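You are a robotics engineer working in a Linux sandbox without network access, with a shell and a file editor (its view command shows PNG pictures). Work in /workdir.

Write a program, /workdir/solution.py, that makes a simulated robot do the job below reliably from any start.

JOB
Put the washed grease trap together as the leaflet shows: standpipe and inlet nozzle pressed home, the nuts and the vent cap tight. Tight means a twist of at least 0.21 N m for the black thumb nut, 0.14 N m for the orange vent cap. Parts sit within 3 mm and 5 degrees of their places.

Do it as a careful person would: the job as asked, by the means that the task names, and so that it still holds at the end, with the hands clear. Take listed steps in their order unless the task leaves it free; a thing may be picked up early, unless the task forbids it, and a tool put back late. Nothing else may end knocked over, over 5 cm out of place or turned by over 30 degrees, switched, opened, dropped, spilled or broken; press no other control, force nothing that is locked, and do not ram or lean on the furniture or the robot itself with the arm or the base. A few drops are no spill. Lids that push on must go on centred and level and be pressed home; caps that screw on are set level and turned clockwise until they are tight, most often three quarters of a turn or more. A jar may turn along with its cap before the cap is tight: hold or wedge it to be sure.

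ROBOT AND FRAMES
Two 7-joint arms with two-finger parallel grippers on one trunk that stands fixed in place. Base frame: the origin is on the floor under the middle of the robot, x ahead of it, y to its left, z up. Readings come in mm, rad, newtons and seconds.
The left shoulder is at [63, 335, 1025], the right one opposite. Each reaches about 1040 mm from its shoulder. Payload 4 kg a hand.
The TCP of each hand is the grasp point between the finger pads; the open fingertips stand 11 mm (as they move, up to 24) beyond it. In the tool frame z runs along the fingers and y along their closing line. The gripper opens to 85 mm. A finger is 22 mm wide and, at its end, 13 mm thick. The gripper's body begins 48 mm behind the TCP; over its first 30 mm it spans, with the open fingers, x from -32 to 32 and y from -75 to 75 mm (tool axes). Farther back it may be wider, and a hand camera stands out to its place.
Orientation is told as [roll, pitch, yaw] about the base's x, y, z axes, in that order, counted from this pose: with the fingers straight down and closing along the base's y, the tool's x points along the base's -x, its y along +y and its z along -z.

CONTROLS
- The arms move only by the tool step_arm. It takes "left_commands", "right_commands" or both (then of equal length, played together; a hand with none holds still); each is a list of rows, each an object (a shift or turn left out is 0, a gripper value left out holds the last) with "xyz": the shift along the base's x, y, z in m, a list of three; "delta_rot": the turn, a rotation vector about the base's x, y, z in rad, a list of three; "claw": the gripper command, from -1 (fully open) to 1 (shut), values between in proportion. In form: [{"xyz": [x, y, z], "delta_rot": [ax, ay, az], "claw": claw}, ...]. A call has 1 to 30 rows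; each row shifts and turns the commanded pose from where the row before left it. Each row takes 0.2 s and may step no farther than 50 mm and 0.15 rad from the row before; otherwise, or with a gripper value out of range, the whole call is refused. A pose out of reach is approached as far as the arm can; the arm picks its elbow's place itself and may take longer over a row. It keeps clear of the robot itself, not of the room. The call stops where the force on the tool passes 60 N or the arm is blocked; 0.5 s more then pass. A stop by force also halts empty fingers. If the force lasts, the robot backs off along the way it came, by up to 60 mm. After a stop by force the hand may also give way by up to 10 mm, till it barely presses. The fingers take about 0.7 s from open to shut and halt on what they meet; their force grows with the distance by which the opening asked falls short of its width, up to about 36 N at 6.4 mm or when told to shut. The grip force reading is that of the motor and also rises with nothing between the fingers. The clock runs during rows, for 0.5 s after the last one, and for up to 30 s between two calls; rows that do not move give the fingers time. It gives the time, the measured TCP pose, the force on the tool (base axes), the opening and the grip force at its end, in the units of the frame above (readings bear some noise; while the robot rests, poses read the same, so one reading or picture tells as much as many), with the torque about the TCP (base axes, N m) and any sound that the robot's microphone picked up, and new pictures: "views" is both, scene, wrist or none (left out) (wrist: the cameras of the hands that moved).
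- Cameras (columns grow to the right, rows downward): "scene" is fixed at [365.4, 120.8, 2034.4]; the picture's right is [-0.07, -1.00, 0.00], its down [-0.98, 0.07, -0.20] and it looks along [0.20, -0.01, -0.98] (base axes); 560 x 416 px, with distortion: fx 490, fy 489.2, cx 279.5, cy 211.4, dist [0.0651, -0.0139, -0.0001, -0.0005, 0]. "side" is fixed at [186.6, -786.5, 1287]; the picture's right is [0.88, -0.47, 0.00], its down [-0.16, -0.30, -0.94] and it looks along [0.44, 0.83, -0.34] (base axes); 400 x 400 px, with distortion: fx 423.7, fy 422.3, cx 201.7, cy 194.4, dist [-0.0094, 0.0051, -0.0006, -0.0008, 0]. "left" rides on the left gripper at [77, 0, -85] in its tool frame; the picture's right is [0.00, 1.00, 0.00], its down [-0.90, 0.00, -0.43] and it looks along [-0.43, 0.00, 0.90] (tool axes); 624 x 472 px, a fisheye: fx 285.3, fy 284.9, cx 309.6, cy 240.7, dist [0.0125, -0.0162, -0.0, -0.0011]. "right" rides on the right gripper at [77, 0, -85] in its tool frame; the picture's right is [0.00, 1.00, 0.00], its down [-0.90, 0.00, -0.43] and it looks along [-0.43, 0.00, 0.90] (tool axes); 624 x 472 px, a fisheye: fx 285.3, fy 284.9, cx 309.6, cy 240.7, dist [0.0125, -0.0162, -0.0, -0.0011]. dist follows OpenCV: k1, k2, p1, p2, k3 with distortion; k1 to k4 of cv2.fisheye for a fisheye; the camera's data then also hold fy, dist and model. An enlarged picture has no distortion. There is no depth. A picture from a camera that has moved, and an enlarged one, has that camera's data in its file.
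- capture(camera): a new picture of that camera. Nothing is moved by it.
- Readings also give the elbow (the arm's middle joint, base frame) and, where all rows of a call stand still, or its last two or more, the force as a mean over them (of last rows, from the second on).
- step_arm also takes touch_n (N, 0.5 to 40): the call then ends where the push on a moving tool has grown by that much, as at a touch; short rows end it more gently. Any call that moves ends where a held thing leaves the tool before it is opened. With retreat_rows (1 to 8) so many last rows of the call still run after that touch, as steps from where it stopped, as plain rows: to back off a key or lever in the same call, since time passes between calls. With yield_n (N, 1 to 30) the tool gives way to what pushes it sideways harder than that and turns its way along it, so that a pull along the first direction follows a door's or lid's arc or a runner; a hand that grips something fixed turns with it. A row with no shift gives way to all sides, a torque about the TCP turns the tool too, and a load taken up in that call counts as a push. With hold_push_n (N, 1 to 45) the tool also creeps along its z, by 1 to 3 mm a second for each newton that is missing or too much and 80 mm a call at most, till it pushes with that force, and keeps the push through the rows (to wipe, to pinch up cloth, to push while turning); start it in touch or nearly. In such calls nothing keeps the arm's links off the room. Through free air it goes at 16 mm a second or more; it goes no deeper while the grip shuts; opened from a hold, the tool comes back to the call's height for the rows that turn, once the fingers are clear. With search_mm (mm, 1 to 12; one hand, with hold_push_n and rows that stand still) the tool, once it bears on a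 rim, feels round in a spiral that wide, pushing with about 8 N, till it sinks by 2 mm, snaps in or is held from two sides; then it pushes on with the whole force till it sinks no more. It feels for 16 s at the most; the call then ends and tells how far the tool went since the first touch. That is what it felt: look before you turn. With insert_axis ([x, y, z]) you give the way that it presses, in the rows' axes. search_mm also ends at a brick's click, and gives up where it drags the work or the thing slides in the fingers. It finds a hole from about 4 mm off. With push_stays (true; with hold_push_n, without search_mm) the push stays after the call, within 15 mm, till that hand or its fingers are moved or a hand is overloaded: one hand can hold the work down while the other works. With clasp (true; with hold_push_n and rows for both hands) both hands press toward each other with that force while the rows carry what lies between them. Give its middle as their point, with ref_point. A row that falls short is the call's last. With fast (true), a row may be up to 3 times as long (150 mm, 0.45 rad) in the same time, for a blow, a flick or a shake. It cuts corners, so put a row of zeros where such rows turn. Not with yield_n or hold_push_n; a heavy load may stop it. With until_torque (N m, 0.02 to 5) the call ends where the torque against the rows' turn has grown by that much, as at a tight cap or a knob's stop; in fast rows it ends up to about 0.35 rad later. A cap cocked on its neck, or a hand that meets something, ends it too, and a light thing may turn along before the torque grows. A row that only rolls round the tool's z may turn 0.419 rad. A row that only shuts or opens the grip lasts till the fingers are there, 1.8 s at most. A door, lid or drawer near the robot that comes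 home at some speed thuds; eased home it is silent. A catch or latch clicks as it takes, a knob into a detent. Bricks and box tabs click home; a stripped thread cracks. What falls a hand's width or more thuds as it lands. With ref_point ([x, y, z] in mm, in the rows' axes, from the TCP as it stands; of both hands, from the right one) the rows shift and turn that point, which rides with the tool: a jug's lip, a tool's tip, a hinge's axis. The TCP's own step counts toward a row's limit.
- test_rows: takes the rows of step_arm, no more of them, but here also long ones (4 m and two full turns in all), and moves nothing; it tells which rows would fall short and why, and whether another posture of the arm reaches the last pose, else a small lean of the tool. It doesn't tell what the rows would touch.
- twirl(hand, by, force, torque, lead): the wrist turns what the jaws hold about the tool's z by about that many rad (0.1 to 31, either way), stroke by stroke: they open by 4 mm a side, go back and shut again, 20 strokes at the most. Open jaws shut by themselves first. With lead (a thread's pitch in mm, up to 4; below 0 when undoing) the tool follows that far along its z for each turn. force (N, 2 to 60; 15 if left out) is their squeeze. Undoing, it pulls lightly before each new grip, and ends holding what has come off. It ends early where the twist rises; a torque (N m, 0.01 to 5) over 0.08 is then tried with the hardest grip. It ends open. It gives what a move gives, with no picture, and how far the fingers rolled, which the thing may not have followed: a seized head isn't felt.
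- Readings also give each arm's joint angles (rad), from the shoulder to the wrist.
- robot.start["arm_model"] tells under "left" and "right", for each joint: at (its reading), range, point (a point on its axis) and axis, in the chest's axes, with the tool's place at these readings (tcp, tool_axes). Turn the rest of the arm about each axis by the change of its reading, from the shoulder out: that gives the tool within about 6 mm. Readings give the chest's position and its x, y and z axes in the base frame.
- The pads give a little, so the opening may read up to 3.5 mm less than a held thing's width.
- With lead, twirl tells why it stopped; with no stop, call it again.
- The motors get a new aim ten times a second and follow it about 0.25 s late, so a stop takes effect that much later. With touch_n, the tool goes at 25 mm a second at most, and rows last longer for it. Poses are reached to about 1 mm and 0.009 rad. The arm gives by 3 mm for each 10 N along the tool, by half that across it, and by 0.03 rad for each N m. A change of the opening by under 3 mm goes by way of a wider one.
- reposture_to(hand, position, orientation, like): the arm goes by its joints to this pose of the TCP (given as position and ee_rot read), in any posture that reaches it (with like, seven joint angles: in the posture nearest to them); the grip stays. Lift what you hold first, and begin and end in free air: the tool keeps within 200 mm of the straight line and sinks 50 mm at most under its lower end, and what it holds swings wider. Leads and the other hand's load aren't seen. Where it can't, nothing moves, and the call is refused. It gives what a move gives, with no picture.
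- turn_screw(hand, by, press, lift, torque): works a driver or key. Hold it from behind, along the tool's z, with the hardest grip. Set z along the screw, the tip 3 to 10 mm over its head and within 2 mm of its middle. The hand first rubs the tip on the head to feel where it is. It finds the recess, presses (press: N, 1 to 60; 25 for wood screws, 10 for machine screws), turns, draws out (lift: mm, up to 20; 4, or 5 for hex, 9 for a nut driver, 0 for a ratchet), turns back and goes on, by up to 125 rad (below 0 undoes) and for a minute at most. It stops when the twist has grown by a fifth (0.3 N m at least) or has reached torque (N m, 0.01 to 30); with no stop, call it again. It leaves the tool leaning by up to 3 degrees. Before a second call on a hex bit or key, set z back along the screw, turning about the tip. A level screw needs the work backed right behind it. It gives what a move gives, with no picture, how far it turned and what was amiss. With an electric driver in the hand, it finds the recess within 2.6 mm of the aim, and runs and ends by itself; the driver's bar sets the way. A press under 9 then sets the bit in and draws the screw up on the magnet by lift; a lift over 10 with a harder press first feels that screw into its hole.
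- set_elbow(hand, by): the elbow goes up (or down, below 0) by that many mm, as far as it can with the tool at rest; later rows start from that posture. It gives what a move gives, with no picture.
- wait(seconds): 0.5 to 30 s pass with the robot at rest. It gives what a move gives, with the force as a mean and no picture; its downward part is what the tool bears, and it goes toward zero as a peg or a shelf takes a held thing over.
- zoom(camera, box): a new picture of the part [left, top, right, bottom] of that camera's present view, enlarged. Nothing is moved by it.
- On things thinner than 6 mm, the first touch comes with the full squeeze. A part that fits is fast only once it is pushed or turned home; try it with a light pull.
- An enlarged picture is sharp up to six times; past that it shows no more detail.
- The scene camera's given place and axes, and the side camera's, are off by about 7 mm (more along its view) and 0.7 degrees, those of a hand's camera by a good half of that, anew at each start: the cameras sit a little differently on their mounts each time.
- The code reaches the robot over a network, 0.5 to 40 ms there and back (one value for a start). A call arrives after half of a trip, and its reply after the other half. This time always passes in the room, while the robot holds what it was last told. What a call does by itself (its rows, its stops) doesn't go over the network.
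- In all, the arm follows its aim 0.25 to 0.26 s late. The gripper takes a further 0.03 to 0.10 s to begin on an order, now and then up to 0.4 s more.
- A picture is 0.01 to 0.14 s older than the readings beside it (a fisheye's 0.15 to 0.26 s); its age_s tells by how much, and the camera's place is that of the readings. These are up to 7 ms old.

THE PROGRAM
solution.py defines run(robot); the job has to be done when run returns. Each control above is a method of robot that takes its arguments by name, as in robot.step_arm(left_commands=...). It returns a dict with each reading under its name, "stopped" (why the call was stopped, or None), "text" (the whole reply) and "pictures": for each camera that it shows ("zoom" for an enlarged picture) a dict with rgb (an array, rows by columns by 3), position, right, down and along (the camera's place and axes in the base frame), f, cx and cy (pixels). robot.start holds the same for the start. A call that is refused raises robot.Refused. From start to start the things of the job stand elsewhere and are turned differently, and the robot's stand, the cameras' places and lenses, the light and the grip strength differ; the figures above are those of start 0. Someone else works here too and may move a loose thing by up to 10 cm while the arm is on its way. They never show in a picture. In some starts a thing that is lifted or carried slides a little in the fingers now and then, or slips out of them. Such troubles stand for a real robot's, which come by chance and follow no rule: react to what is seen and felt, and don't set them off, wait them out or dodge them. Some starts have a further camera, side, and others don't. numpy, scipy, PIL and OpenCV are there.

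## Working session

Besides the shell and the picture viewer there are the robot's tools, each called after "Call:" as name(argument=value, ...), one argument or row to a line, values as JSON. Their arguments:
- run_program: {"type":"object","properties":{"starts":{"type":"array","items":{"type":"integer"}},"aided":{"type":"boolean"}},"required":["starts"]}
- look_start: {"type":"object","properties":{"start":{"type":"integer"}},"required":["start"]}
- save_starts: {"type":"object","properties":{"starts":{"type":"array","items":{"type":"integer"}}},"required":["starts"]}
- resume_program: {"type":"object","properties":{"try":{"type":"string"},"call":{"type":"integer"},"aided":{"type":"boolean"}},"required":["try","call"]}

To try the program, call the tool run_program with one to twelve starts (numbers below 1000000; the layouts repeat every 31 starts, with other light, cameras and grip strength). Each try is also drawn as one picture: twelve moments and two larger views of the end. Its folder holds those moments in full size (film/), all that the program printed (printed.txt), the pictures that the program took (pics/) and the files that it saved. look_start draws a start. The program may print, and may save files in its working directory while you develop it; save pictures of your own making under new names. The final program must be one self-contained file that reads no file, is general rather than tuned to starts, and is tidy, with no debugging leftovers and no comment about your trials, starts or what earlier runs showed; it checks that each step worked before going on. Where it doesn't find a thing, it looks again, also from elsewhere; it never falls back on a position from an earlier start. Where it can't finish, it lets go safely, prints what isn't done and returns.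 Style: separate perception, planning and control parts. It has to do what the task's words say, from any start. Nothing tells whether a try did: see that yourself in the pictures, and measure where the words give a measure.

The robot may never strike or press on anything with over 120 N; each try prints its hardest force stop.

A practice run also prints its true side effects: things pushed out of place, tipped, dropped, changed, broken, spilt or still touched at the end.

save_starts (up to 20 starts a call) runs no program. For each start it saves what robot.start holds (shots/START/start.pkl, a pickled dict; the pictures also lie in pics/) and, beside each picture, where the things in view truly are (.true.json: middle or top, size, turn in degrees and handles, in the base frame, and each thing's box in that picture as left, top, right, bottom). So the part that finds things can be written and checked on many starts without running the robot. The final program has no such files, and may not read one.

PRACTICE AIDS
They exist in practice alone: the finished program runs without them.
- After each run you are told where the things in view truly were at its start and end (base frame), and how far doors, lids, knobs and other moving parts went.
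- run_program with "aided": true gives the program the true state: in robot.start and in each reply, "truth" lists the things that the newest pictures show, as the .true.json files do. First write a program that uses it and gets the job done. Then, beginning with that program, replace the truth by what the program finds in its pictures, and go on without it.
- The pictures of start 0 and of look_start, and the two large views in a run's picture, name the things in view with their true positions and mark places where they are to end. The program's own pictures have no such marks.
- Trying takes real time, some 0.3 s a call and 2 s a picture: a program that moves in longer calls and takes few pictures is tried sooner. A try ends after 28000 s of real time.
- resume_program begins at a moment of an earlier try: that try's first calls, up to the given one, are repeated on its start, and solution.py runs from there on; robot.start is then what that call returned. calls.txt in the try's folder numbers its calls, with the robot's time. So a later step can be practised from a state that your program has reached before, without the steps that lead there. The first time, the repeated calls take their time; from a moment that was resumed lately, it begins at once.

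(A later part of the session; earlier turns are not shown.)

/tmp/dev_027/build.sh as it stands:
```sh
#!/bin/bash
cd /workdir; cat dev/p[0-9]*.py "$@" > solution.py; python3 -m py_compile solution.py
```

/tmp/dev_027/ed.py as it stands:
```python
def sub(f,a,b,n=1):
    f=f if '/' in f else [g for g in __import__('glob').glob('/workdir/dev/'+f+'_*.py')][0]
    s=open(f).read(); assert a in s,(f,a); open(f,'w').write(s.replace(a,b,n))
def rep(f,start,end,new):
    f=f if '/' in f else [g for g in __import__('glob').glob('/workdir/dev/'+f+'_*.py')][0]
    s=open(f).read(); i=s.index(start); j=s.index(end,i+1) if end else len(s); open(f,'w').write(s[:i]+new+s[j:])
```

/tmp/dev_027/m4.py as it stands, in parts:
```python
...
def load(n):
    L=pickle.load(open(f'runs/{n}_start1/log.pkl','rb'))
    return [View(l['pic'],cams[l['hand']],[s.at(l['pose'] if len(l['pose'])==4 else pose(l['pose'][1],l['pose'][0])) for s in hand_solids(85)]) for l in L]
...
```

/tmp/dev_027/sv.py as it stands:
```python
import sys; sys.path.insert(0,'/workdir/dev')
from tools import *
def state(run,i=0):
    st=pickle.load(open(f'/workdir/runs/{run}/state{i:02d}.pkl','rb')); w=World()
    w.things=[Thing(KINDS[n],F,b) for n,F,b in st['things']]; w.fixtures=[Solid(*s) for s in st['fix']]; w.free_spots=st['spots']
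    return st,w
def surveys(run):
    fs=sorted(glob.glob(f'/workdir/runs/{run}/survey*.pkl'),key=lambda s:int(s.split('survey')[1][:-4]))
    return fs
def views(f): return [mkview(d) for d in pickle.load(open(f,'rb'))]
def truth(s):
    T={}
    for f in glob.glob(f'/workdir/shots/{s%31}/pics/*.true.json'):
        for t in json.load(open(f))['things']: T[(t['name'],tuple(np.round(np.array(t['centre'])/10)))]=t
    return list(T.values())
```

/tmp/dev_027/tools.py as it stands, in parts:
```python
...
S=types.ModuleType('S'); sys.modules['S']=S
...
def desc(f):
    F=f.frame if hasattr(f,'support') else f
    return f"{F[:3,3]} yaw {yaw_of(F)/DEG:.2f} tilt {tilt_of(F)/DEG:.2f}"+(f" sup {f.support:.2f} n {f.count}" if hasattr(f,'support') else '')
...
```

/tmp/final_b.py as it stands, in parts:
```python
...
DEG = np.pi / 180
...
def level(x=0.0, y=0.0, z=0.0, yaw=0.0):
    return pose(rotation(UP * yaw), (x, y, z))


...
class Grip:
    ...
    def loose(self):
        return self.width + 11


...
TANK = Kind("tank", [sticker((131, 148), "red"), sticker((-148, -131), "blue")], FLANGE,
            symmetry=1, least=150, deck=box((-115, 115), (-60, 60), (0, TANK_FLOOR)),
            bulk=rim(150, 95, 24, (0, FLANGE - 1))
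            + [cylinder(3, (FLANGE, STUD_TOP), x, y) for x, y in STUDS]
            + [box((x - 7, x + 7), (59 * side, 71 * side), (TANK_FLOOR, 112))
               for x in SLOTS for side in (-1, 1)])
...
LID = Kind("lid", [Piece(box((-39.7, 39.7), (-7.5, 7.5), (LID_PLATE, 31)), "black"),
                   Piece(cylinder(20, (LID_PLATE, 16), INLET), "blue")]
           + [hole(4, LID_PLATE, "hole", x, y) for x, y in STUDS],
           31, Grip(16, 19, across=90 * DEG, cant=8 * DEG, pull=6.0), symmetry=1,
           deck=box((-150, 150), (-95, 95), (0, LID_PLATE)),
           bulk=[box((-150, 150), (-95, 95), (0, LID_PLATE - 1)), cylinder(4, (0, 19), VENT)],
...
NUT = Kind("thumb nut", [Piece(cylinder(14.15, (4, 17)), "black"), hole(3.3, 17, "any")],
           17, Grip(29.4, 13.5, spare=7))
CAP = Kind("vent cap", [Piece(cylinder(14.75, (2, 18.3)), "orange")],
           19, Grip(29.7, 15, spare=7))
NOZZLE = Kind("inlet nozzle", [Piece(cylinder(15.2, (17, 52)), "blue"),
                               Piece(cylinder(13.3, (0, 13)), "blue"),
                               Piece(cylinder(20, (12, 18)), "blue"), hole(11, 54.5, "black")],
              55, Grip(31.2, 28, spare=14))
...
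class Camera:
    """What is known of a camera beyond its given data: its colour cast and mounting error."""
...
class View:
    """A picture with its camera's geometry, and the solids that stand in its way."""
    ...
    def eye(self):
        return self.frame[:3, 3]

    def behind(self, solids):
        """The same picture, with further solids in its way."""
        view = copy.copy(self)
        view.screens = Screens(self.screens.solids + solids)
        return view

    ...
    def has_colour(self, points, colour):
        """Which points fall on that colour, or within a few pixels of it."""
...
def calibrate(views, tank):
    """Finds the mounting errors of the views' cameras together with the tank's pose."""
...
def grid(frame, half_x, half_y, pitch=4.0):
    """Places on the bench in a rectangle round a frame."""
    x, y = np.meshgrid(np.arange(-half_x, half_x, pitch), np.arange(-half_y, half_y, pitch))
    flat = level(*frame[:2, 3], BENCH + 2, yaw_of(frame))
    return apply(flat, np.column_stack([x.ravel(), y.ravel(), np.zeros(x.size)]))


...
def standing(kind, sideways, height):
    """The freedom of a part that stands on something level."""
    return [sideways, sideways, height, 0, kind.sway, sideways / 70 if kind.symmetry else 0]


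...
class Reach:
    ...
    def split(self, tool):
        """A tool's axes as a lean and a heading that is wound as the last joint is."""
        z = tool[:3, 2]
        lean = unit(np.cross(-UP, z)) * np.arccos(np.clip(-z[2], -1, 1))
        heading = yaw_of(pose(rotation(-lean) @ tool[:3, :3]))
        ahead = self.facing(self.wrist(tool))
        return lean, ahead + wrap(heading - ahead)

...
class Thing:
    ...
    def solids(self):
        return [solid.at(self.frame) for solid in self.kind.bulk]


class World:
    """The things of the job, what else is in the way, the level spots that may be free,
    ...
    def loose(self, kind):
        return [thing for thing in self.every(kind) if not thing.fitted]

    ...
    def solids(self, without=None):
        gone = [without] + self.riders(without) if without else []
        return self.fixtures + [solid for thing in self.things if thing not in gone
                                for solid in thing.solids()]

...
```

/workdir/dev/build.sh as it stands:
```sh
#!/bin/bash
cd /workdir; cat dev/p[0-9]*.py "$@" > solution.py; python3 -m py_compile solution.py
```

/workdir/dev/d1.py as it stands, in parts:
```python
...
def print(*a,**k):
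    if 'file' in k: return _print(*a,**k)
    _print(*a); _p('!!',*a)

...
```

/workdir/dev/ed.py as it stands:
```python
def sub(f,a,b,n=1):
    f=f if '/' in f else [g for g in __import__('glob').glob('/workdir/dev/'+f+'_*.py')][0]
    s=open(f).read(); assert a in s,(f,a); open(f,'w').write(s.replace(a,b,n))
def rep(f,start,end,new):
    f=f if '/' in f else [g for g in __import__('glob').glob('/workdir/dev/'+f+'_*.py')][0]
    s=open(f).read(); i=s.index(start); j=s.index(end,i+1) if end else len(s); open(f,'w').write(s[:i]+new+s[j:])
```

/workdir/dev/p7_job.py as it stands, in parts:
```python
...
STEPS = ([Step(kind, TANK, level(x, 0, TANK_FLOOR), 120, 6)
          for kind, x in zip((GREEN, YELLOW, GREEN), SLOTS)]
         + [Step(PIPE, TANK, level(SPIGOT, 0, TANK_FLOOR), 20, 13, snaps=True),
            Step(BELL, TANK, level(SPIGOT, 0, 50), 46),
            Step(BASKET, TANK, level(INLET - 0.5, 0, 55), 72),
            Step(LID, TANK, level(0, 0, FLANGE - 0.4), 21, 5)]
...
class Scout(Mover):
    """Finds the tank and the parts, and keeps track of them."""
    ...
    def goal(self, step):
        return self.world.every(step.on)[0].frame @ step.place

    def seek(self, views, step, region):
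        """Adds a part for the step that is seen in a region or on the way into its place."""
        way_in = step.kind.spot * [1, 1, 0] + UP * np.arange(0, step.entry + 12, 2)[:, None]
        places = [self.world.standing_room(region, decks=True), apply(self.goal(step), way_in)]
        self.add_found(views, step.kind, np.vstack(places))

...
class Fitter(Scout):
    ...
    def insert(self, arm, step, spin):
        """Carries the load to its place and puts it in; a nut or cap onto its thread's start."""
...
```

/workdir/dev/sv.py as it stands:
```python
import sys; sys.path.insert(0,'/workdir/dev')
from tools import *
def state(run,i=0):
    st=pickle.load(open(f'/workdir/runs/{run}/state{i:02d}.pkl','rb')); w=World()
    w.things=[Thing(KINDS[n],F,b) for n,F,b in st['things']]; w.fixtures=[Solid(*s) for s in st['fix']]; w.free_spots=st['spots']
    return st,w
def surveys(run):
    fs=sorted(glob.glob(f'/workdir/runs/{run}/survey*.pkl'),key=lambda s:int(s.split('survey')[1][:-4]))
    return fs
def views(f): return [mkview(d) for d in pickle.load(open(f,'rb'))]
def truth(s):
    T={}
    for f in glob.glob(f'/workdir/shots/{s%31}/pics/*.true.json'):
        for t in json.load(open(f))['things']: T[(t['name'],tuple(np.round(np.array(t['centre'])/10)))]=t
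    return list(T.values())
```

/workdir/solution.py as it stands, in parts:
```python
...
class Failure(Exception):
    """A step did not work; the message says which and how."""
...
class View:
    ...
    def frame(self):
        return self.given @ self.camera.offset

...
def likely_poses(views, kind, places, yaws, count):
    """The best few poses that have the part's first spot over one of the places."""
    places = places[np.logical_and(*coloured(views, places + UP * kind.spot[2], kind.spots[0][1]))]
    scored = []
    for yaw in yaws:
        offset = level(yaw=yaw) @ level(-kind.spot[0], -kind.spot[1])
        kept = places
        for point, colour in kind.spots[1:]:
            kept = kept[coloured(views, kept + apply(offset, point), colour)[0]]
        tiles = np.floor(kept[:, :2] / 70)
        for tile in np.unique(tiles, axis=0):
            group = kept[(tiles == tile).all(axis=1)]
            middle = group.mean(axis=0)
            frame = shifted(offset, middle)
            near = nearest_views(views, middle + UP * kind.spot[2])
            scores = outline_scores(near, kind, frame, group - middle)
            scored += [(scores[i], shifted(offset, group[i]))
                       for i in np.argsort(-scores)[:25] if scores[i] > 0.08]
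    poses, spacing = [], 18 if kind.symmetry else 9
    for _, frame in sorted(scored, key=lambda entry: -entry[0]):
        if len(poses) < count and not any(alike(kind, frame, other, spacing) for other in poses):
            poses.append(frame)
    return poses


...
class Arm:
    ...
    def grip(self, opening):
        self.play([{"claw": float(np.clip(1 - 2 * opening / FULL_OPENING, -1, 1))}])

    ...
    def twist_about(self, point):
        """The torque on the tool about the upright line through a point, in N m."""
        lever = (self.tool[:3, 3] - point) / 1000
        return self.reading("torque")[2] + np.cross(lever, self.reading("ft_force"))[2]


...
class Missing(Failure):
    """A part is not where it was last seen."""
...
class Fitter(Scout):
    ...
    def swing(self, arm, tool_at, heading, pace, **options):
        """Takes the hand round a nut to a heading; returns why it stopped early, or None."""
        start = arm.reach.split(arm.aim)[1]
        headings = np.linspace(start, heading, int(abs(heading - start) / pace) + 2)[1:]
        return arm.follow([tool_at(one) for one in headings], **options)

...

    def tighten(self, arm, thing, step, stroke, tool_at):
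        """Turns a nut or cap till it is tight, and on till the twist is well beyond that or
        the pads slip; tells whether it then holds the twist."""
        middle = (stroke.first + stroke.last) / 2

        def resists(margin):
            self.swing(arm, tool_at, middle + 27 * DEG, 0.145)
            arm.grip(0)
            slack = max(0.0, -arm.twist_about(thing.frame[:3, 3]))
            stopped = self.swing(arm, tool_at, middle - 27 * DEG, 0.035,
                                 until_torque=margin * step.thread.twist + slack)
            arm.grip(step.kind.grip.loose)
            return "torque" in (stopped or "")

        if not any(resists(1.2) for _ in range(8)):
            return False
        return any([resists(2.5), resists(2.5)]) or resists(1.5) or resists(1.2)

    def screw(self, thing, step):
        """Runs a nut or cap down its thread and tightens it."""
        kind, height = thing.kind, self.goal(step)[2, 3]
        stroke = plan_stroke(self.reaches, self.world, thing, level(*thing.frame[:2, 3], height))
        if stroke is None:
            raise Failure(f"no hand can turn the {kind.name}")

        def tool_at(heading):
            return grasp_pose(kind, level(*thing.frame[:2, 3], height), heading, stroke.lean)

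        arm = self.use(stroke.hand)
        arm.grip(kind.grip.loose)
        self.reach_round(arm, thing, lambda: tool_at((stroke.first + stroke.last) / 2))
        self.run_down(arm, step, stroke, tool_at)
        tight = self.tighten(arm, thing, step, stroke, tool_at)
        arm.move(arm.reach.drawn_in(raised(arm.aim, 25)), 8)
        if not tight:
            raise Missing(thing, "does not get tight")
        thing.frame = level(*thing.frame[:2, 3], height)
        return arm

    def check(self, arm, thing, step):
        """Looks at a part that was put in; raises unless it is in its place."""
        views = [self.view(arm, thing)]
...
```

```bash
cd /workdir; cat > /tmp/l6.py <<'EOF'
import sys; sys.path.insert(0,'/workdir/dev')
from sv import *
from PIL import Image
import types
d='/workdir/runs/035_start1284/pics/'
def pic(n):
    p=json.load(open(d+n+'.json')); p['rgb']=np.array(Image.open(d+n+'.png').convert('RGB')); return p
names=sorted([f.split('/')[-1][:-4] for f in glob.glob(d+'*.png')],key=lambda n:int(n.split('_')[0]))
print(names[:30])
cam=Camera(pic('000_left') if '000_left' in names else pic('857_left'))
tank=level(593,-80,840,-87*DEG)
cal=[n for n in names[:30] if ('zoom' in n or 'left' in n) and not n.startswith('000')]
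vs=[View(pic(n),cam) for n in cal]
vs=[v for v in vs if v.eye[1]>-60]
print([np.round(v.eye) for v in vs])
vs=vs[2:8]
print(desc(calibrate(vs,tank)),cam.error)
w=World(); tank=level(592,-80,840,-87*DEG); w.along=-90*DEG
w.things=[Thing(TANK,tank,True),Thing(LID,level(593,-81,964.8,-87*DEG),True),Thing(NUT,level(503,20,970),True),Thing(NUT,level(682,-181,970),True),Thing(NUT,level(521,512,840)),Thing(CAP,level(472,124,840)),Thing(NOZZLE,level(541,-498,843))]
f=Scout.__new__(Scout); f.world=w
views=[View(pic(n),cam) for n in '857_left 860_left 863_left 866_left'.split()]
step=STEPS[9]; print(f.goal(step)[:3,3])
oj=S.fit
def fit2(*a,**k):
    r=oj(*a,**k); print('  fit',np.round(a[2][:3,3]),'->',desc(r)); return r
S.fit=fit2
f.seek(views,step,grid(level(671,29,970),220,220))
print([desc(t.frame) for t in w.loose(NUT)])
for v in views:
    print(desc(oj([v.behind(w.things[1].solids())],NUT,level(671,29,970),standing(NUT,5,1.5))), v.has_colour(np.array([[671,29,985.]]),'black'))
EOF
timeout 280 python3 /tmp/l6.py
```

```text
['000_scene', '000_left', '000_right', '000_side', '006_left', '010_right', '011_scene', '012_side', '017_right', '021_zoom', '024_zoom', '028_zoom', '032_zoom', '035_zoom', '040_zoom', '044_zoom', '049_zoom', '055_zoom', '058_zoom', '062_zoom', '066_zoom', '069_zoom', '074_zoom', '078_zoom', '082_zoom', '087_left', '091_left', '094_left', '099_left', '102_left']
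[array([ 442.,  437., 1279.]), array([ 525.,   11., 1221.]), array([ 490.,  -27., 1175.]), array([ 644.,   28., 1221.]), array([ 594.,   41., 1174.]), array([ 579.,  -45., 1192.]), array([ 526.,  241., 1261.]), array([ 502.,  427., 1103.]), array([ 547.,  430., 1149.]), array([ 530.,  399., 1186.]), array([ 515.,  208., 1102.]), array([ 556.,  190., 1149.])]
[592.47 -80.1  840.  ] yaw -87.35 tilt 0.00 sup 0.85 n 930 [-0.16 -1.38  2.08 -0.    0.    0.  ]
[670.39  29.25 970.  ]
  fit [783.  93. 842.] -> [779.15  93.42 842.4 ] yaw -90.00 tilt 0.00 sup 0.23 n 244
  fit [815. 237. 842.] -> [819.38 242.37 836.32] yaw -90.00 tilt 0.00 sup 0.33 n 244
  fit [823. 245. 842.] -> [825.65 247.4  839.75] yaw -90.00 tilt 0.00 sup 0.38 n 244
  fit [811. 117. 842.] -> [808.75 117.97 846.27] yaw -90.00 tilt 0.00 sup 0.21 n 231
  fit [455.  81. 842.] -> [445.98  83.91 835.42] yaw -90.00 tilt 0.00 sup 0.38 n 138
  fit [491. 117. 842.] -> [483.37 121.63 840.31] yaw -90.00 tilt 0.00 sup 0.27 n 237
  fit [843. -55. 842.] -> [843.43 -54.68 839.3 ] yaw -90.00 tilt 0.00 sup 0.32 n 183
  fit [823.  25. 842.] -> [825.44  23.69 842.93] yaw -90.00 tilt 0.00 sup 0.31 n 183
  fit [839. -15. 842.] -> [842.89 -13.34 839.86] yaw -90.00 tilt 0.00 sup 0.30 n 183
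  fit [775. 105. 842.] -> [781.57  96.06 835.03] yaw -90.00 tilt 0.00 sup 0.23 n 244
  fit [831. 237. 842.] -> [828.25 234.74 843.43] yaw -90.00 tilt 0.00 sup 0.27 n 244
  fit [527.  25. 971.] -> [524.55  23.94 965.18] yaw -90.00 tilt 0.00 sup 0.22 n 205
  fit [827. 109. 842.] -> [830.36 112.39 842.01] yaw -90.00 tilt 0.00 sup 0.22 n 198
  fit [863.   9. 842.] -> [866.22  10.22 838.91] yaw -90.00 tilt 0.00 sup 0.30 n 183
  fit [811. -31. 842.] -> [811.02 -37.35 837.84] yaw -90.00 tilt 0.00 sup 0.33 n 183
  fit [ 603. -155.  971.] -> [ 598.18 -164.69  955.7 ] yaw -90.00 tilt 0.00 sup 0.54 n 114
  fit [ 783. -115.  842.] -> [ 780.13 -113.23  838.9 ] yaw -90.00 tilt 0.00 sup 0.23 n 183
  fit [815. 213. 842.] -> [817.99 216.28 836.1 ] yaw -90.00 tilt 0.00 sup 0.29 n 244
  fit [823.  37. 842.] -> [819.79  34.94 840.35] yaw -90.00 tilt 0.00 sup 0.25 n 183
  fit [823. 229. 842.] -> [830.3  228.84 843.88] yaw -90.00 tilt 0.00 sup 0.27 n 244
  fit [463.  89. 842.] -> [463.97  83.47 841.48] yaw -90.00 tilt 0.00 sup 0.21 n 151
  fit [ 807. -179.  842.] -> [ 806.58 -178.08  848.06] yaw -90.00 tilt 0.00 sup 0.26 n 183
  fit [747. 105. 842.] -> [742.72 113.39 840.58] yaw -90.00 tilt 0.00 sup 0.16 n 244
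  fit [523.  13. 971.] -> [523.39  12.63 977.98] yaw -90.00 tilt 0.00 sup 0.18 n 244
  fit [ 807. -167.  842.] -> [ 810.19 -171.53  839.53] yaw -90.00 tilt 0.00 sup 0.18 n 183
  fit [ 783. -131.  842.] -> [ 780.25 -131.87  837.53] yaw -90.00 tilt 0.00 sup 0.23 n 183
  fit [855.  17. 842.] -> [856.68  16.66 840.07] yaw -90.00 tilt 0.00 sup 0.25 n 183
  fit [815. 197. 842.] -> [819.04 194.88 837.93] yaw -90.00 tilt 0.00 sup 0.18 n 244
['[521. 512. 840.] yaw 0.00 tilt 0.00', '[ 598.18 -164.69  955.7 ] yaw -90.00 tilt 0.00']
[670.78  28.76 969.43] yaw 0.00 tilt 0.00 sup 0.75 n 61 [ True]
[671.02  29.38 970.27] yaw 0.00 tilt 0.00 sup 0.90 n 61 [ True]
[671.63  30.44 970.08] yaw 0.00 tilt 0.00 sup 0.82 n 61 [ True]
[670.73  29.6  970.27] yaw 0.00 tilt 0.00 sup 0.57 n 51 [ True]
```

```bash
cd /workdir && cat > /tmp/e5.py <<'EOF'
import sys
sys.path.insert(0,'/workdir/dev')
from ed import *
sub('p3','tiles = np.floor(kept[:, :2] / 70)','tiles = np.floor(kept / [70, 70, 35])')
rep('p7','    def tighten(self','    def screw(self','''    def tighten(self, arm, thing, step, stroke, tool_at):
        """Turns a nut or cap till it is tight, and on till the twist is well beyond that or
        the pads slip; tells whether it then holds the twist. As the pads ride over the knurls
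        the twist comes and goes, so a stroke may be made in stages, with a reading after each."""
        middle, axis = (stroke.first + stroke.last) / 2, thing.frame[:3, 3]

        def resists(margin, stages=1):
            twist = margin * step.thread.twist
            self.swing(arm, tool_at, middle + 27 * DEG, 0.145)
            arm.grip(0)
            for heading in middle + np.linspace(27, -27, stages + 1)[1:] * DEG:
                slack = max(0.0, -arm.twist_about(axis))
                stopped = self.swing(arm, tool_at, heading, 0.035, until_torque=twist + slack)
                held = "torque" in (stopped or "") or arm.twist_about(axis) > twist
                if held or stopped:
                    break
            arm.grip(step.kind.grip.loose)
            return held

        if not any(resists(1.2, stages) for stages in [1] * 5 + [9] * 3):
            return False
        return (any([resists(2.5), resists(2.5)]) or resists(1.5)
                or any(resists(1.2, 9) for _ in range(3)))

''')
sub('p7','''        if not tight:
            raise Missing(thing, "does not get tight")
        thing.frame = level(*thing.frame[:2, 3], height)
        return arm
''','''        thing.frame = level(*thing.frame[:2, 3], height)
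        if not tight:
            raise Failure(f"the {kind.name} does not get tight")
        return arm
''')
EOF
python3 /tmp/e5.py && dev/build.sh && awk 'length>100' solution.py; timeout 280 python3 /tmp/l6.py | grep -v "sup 0.[0-4]"
```

```text
['000_scene', '000_left', '000_right', '000_side', '006_left', '010_right', '011_scene', '012_side', '017_right', '021_zoom', '024_zoom', '028_zoom', '032_zoom', '035_zoom', '040_zoom', '044_zoom', '049_zoom', '055_zoom', '058_zoom', '062_zoom', '066_zoom', '069_zoom', '074_zoom', '078_zoom', '082_zoom', '087_left', '091_left', '094_left', '099_left', '102_left']
[array([ 442.,  437., 1279.]), array([ 525.,   11., 1221.]), array([ 490.,  -27., 1175.]), array([ 644.,   28., 1221.]), array([ 594.,   41., 1174.]), array([ 579.,  -45., 1192.]), array([ 526.,  241., 1261.]), array([ 502.,  427., 1103.]), array([ 547.,  430., 1149.]), array([ 530.,  399., 1186.]), array([ 515.,  208., 1102.]), array([ 556.,  190., 1149.])]
[592.47 -80.1  840.  ] yaw -87.35 tilt 0.00 sup 0.85 n 930 [-0.16 -1.38  2.08 -0.    0.    0.  ]
[670.39  29.25 970.  ]
  fit [671.  29. 971.] -> [670.88  29.4  970.31] yaw -90.00 tilt 0.00 sup 0.70 n 234
  fit [ 603. -155.  971.] -> [ 598.18 -164.69  955.7 ] yaw -90.00 tilt 0.00 sup 0.54 n 114
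['[521. 512. 840.] yaw 0.00 tilt 0.00', '[670.88  29.4  970.31] yaw -90.00 tilt 0.00']
[670.78  28.76 969.43] yaw 0.00 tilt 0.00 sup 0.75 n 61 [ True]
[671.02  29.38 970.27] yaw 0.00 tilt 0.00 sup 0.90 n 61 [ True]
[671.63  30.44 970.08] yaw 0.00 tilt 0.00 sup 0.82 n 61 [ True]
[670.73  29.6  970.27] yaw 0.00 tilt 0.00 sup 0.57 n 51 [ True]
```

```bash
cd /workdir; ls; wc -l solution.py; python3 -c "import ast;ast.parse(open('solution.py').read())"; ls runs | tail -5
```

```text
__pycache__
dev
mont.py
pics
runs
shots
solution.py
start0
t1.py
v
2030 solution.py
035_start1284
035_start1782
035_start342
035_start535
035_start723
```

Call:
run_program(
  starts=[2404,3111,4567,5821,6006],
)

```text
start 2404: the program ran to its end; ended at 1895 s after 1094 calls; force stops 0; side effects: none; picture: runs/036_start2404/film.png
truly, at the start (base frame, mm): steel grease trap tank middle [587.0, -24.0, 912.0], turned -92.0 degrees; green baffle middle [582.0, -243.0, 901.0], turned -90.0 degrees; yellow baffle middle [582.0, -333.0, 901.0], turned -90.0 degrees; green baffle middle [582.0, -288.0, 901.0], turned -90.0 degrees; red siphon bell middle [629.0, -528.0, 866.0], turned 61.0 degrees; steel strainer basket middle [732.0, -300.0, 875.0], turned 0.0 degrees; grey trap lid middle [710.0, 315.0, 859.0], turned -90.0 degrees; white standpipe middle [702.0, -425.0, 888.0], turned -90.0 degrees; black thumb nut middle [584.0, 179.0, 852.0], turned -78.0 degrees; black thumb nut middle [544.0, 228.0, 852.0], turned -3.0 degrees; black thumb nut middle [576.0, 449.0, 852.0], turned 46.0 degrees; black thumb nut middle [472.0, 404.0, 848.0], turned -107.0 degrees; blue inlet nozzle middle [562.0, -435.0, 871.0], turned -36.0 degrees; orange vent cap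 middle [534.0, 370.0, 853.0], turned 79.0 degrees
truly, at the end (base frame, mm): steel grease trap tank middle [585.0, -24.0, 912.0], turned -92.0 degrees; green baffle middle [587.0, 10.0, 904.0], turned -92.0 degrees; yellow baffle middle [585.0, -28.0, 904.0], turned -92.0 degrees; green baffle middle [585.0, -66.0, 904.0], turned -92.0 degrees; red siphon bell middle [582.0, -113.0, 916.0], turned 165.0 degrees; steel strainer basket middle [587.0, 60.0, 926.0], turned -91.0 degrees; grey trap lid middle [586.0, -24.0, 980.0], turned -91.0 degrees; white standpipe middle [583.0, -112.0, 891.0], turned 15.0 degrees; black thumb nut middle [504.0, 84.0, 978.0], turned -94.0 degrees; black thumb nut middle [666.0, -131.0, 978.0], turned -68.0 degrees; black thumb nut middle [498.0, -126.0, 978.0], turned -135.0 degrees; black thumb nut middle [672.0, 79.0, 978.0], turned -163.0 degrees; blue inlet nozzle middle [588.0, 59.0, 996.0], turned 22.0 degrees; orange vent cap middle [584.0, -112.0, 982.0], turned 33.0 degrees
the thumb nut or something beside it was touched too early; looking again

start 3111: the program ran to its end; ended at 1851 s after 1045 calls; force stops 0; side effects: none; picture: runs/036_start3111/film.png
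truly, at the start (base frame, mm): steel grease trap tank middle [605.0, -74.0, 912.0], turned -98.0 degrees; green baffle middle [582.0, -293.0, 901.0], turned -90.0 degrees; yellow baffle middle [582.0, -383.0, 901.0], turned -90.0 degrees; green baffle middle [582.0, -338.0, 901.0], turned -90.0 degrees; red siphon bell middle [640.0, -459.0, 870.0], turned 79.0 degrees; steel strainer basket middle [732.0, -350.0, 875.0], turned 0.0 degrees; grey trap lid middle [710.0, 265.0, 859.0], turned -90.0 degrees; white standpipe middle [702.0, -475.0, 888.0], turned -90.0 degrees; black thumb nut middle [587.0, 272.0, 852.0], turned 89.0 degrees; black thumb nut middle [555.0, 124.0, 852.0], turned -70.0 degrees; black thumb nut middle [552.0, 332.0, 852.0], turned -117.0 degrees; black thumb nut middle [613.0, 503.0, 848.0], turned -97.0 degrees; blue inlet nozzle middle [554.0, -477.0, 871.0], turned -157.0 degrees; orange vent cap middle [534.0, 253.0, 853.0], turned -143.0 degrees
truly, at the end (base frame, mm): steel grease trap tank middle [604.0, -73.0, 912.0], turned -98.0 degrees; green baffle middle [610.0, -40.0, 904.0], turned -98.0 degrees; yellow baffle middle [605.0, -77.0, 904.0], turned -98.0 degrees; green baffle middle [600.0, -115.0, 904.0], turned -97.0 degrees; steel strainer basket middle [616.0, 10.0, 926.0], turned 82.0 degrees; grey trap lid middle [605.0, -74.0, 980.0], turned -98.0 degrees; black thumb nut middle [674.0, -188.0, 978.0], turned 15.0 degrees; black thumb nut middle [535.0, 42.0, 978.0], turned -46.0 degrees; black thumb nut middle [701.0, 20.0, 978.0], turned 158.0 degrees; black thumb nut middle [507.0, -166.0, 978.0], turned 125.0 degrees; blue inlet nozzle middle [616.0, 8.0, 996.0], turned -104.0 degrees; orange vent cap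 middle [594.0, -161.0, 982.0], turned -149.0 degrees
the thumb nut is not between the fingers; looking again

start 4567: the program ran to its end; ended at 1677 s after 1028 calls; force stops 0; side effects: none; picture: runs/036_start4567/film.png
truly, at the start (base frame, mm): steel grease trap tank middle [394.0, -515.0, 912.0], turned -133.0 degrees; green baffle middle [240.0, -654.0, 901.0], turned -135.0 degrees; yellow baffle middle [176.0, -718.0, 901.0], turned -135.0 degrees; green baffle middle [208.0, -686.0, 901.0], turned -135.0 degrees; red siphon bell middle [96.0, -781.0, 870.0], turned 107.0 degrees; steel strainer basket middle [305.0, -800.0, 875.0], turned -45.0 degrees; grey trap lid middle [725.0, -350.0, 859.0], turned -135.0 degrees; white standpipe middle [407.0, -721.0, 884.0], turned -129.0 degrees; black thumb nut middle [527.0, -293.0, 852.0], turned -17.0 degrees; black thumb nut middle [780.0, -75.0, 848.0], turned 133.0 degrees; black thumb nut middle [602.0, -291.0, 852.0], turned -105.0 degrees; black thumb nut middle [656.0, -85.0, 848.0], turned 168.0 degrees; blue inlet nozzle middle [190.0, -885.0, 871.0], turned 40.0 degrees; orange vent cap middle [797.0, -135.0, 849.0], turned 92.0 degrees
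truly, at the end (base frame, mm): steel grease trap tank middle [395.0, -515.0, 912.0], turned -133.0 degrees; green baffle middle [418.0, -490.0, 904.0], turned -133.0 degrees; yellow baffle middle [393.0, -518.0, 904.0], turned -133.0 degrees; green baffle middle [366.0, -547.0, 904.0], turned -133.0 degrees; red siphon bell middle [334.0, -579.0, 916.0], turned 79.0 degrees; steel strainer basket middle [453.0, -454.0, 926.0], turned 47.0 degrees; grey trap lid middle [394.0, -516.0, 980.0], turned -133.0 degrees; white standpipe middle [335.0, -580.0, 891.0], turned 158.0 degrees; black thumb nut middle [405.0, -381.0, 978.0], turned -53.0 degrees; black thumb nut middle [262.0, -535.0, 978.0], turned -24.0 degrees; black thumb nut middle [384.0, -649.0, 978.0], turned 177.0 degrees; black thumb nut middle [528.0, -496.0, 978.0], turned 160.0 degrees; blue inlet nozzle middle [451.0, -456.0, 996.0], turned 103.0 degrees; orange vent cap middle [334.0, -581.0, 982.0], turned 34.0 degrees; grey draining tray middle [210.0, -768.0, 857.0], turned -135.0 degrees

start 5821: the program ran to its end; ended at 1984 s after 1116 calls; force stops 0; side effects: none; picture: runs/036_start5821/film.png
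truly, at the start (base frame, mm): steel grease trap tank middle [685.0, -65.0, 912.0], turned -87.0 degrees; green baffle middle [632.0, -293.0, 901.0], turned -90.0 degrees; yellow baffle middle [632.0, -383.0, 901.0], turned -90.0 degrees; green baffle middle [632.0, -338.0, 901.0], turned -90.0 degrees; red siphon bell middle [700.0, -565.0, 866.0], turned 121.0 degrees; steel strainer basket middle [782.0, -350.0, 875.0], turned 0.0 degrees; grey trap lid middle [760.0, 265.0, 859.0], turned -90.0 degrees; white standpipe middle [807.0, -479.0, 888.0], turned 82.0 degrees; black thumb nut middle [558.0, 224.0, 852.0], turned 44.0 degrees; black thumb nut middle [627.0, 235.0, 852.0], turned -77.0 degrees; black thumb nut middle [599.0, 508.0, 848.0], turned 72.0 degrees; black thumb nut middle [632.0, 298.0, 852.0], turned -143.0 degrees; blue inlet nozzle middle [600.0, -508.0, 871.0], turned 60.0 degrees; orange vent cap middle [619.0, 370.0, 853.0], turned -173.0 degrees; blue draining tray middle [702.0, 265.0, 846.0], turned -90.0 degrees
truly, at the end (base frame, mm): steel grease trap tank middle [685.0, -65.0, 912.0], turned -87.0 degrees; green baffle middle [684.0, -31.0, 904.0], turned -87.0 degrees; yellow baffle middle [684.0, -68.0, 904.0], turned -87.0 degrees; green baffle middle [688.0, -107.0, 904.0], turned -87.0 degrees; red siphon bell middle [689.0, -152.0, 916.0], turned -131.0 degrees; steel strainer basket middle [681.0, 19.0, 926.0], turned 93.0 degrees; grey trap lid middle [684.0, -65.0, 980.0], turned -87.0 degrees; white standpipe middle [689.0, -153.0, 891.0], turned -163.0 degrees; black thumb nut middle [595.0, 36.0, 978.0], turned -17.0 degrees; black thumb nut middle [774.0, -165.0, 978.0], turned -109.0 degrees; black thumb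 nut middle [606.0, -174.0, 978.0], turned -62.0 degrees; black thumb nut middle [763.0, 44.0, 978.0], turned 125.0 degrees; blue inlet nozzle middle [679.0, 18.0, 996.0], turned 108.0 degrees; orange vent cap middle [688.0, -153.0, 982.0], turned 84.0 degrees
the thumb nut is not between the fingers; looking again

start 6006: the program ran to its end; ended at 1799 s after 1015 calls; force stops 0; side effects: none; picture: runs/036_start6006/film.png
truly, at the start (base frame, mm): steel grease trap tank middle [598.0, -29.0, 912.0], turned -90.0 degrees; green baffle middle [582.0, -243.0, 901.0], turned -90.0 degrees; yellow baffle middle [582.0, -333.0, 901.0], turned -90.0 degrees; green baffle middle [582.0, -288.0, 901.0], turned -90.0 degrees; red siphon bell middle [683.0, -430.0, 870.0], turned -112.0 degrees; steel strainer basket middle [732.0, -300.0, 875.0], turned 0.0 degrees; grey trap lid middle [710.0, 315.0, 859.0], turned -90.0 degrees; white standpipe middle [763.0, -414.0, 888.0], turned -165.0 degrees; black thumb nut middle [542.0, 195.0, 852.0], turned -90.0 degrees; black thumb nut middle [536.0, 265.0, 852.0], turned -29.0 degrees; black thumb nut middle [576.0, 319.0, 852.0], turned -156.0 degrees; black thumb nut middle [545.0, 558.0, 848.0], turned 96.0 degrees; blue inlet nozzle middle [709.0, -529.0, 867.0], turned -89.0 degrees; orange vent cap middle [572.0, 422.0, 853.0], turned -123.0 degrees; blue draining tray middle [652.0, 315.0, 846.0], turned -90.0 degrees
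truly, at the end (base frame, mm): steel grease trap tank middle [598.0, -29.0, 912.0], turned -90.0 degrees; green baffle middle [599.0, 5.0, 904.0], turned -90.0 degrees; yellow baffle middle [598.0, -33.0, 904.0], turned -90.0 degrees; green baffle middle [599.0, -72.0, 904.0], turned -90.0 degrees; steel strainer basket middle [600.0, 54.0, 926.0], turned -90.0 degrees; grey trap lid middle [598.0, -30.0, 980.0], turned -90.0 degrees; white standpipe middle [598.0, -117.0, 891.0], turned -76.0 degrees; black thumb nut middle [514.0, 76.0, 978.0], turned -160.0 degrees; black thumb nut middle [682.0, -134.0, 978.0], turned -95.0 degrees; black thumb nut middle [682.0, 76.0, 978.0], turned 120.0 degrees; black thumb nut middle [514.0, -134.0, 978.0], turned -25.0 degrees; blue inlet nozzle middle [598.0, 53.0, 996.0], turned -47.0 degrees; orange vent cap middle [598.0, -118.0, 982.0], turned 177.0 degrees
```

```bash
cd /workdir; for d in runs/036_*; do echo "== $d"; cat $d/printed.txt; done; cmp solution.py runs/036_start2404/solution.py && echo same
```

```text
== runs/036_start2404
the thumb nut or something beside it was touched too early; looking again
== runs/036_start3111
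the thumb nut is not between the fingers; looking again
== runs/036_start4567
== runs/036_start5821
the thumb nut is not between the fingers; looking again
== runs/036_start6006
same
```

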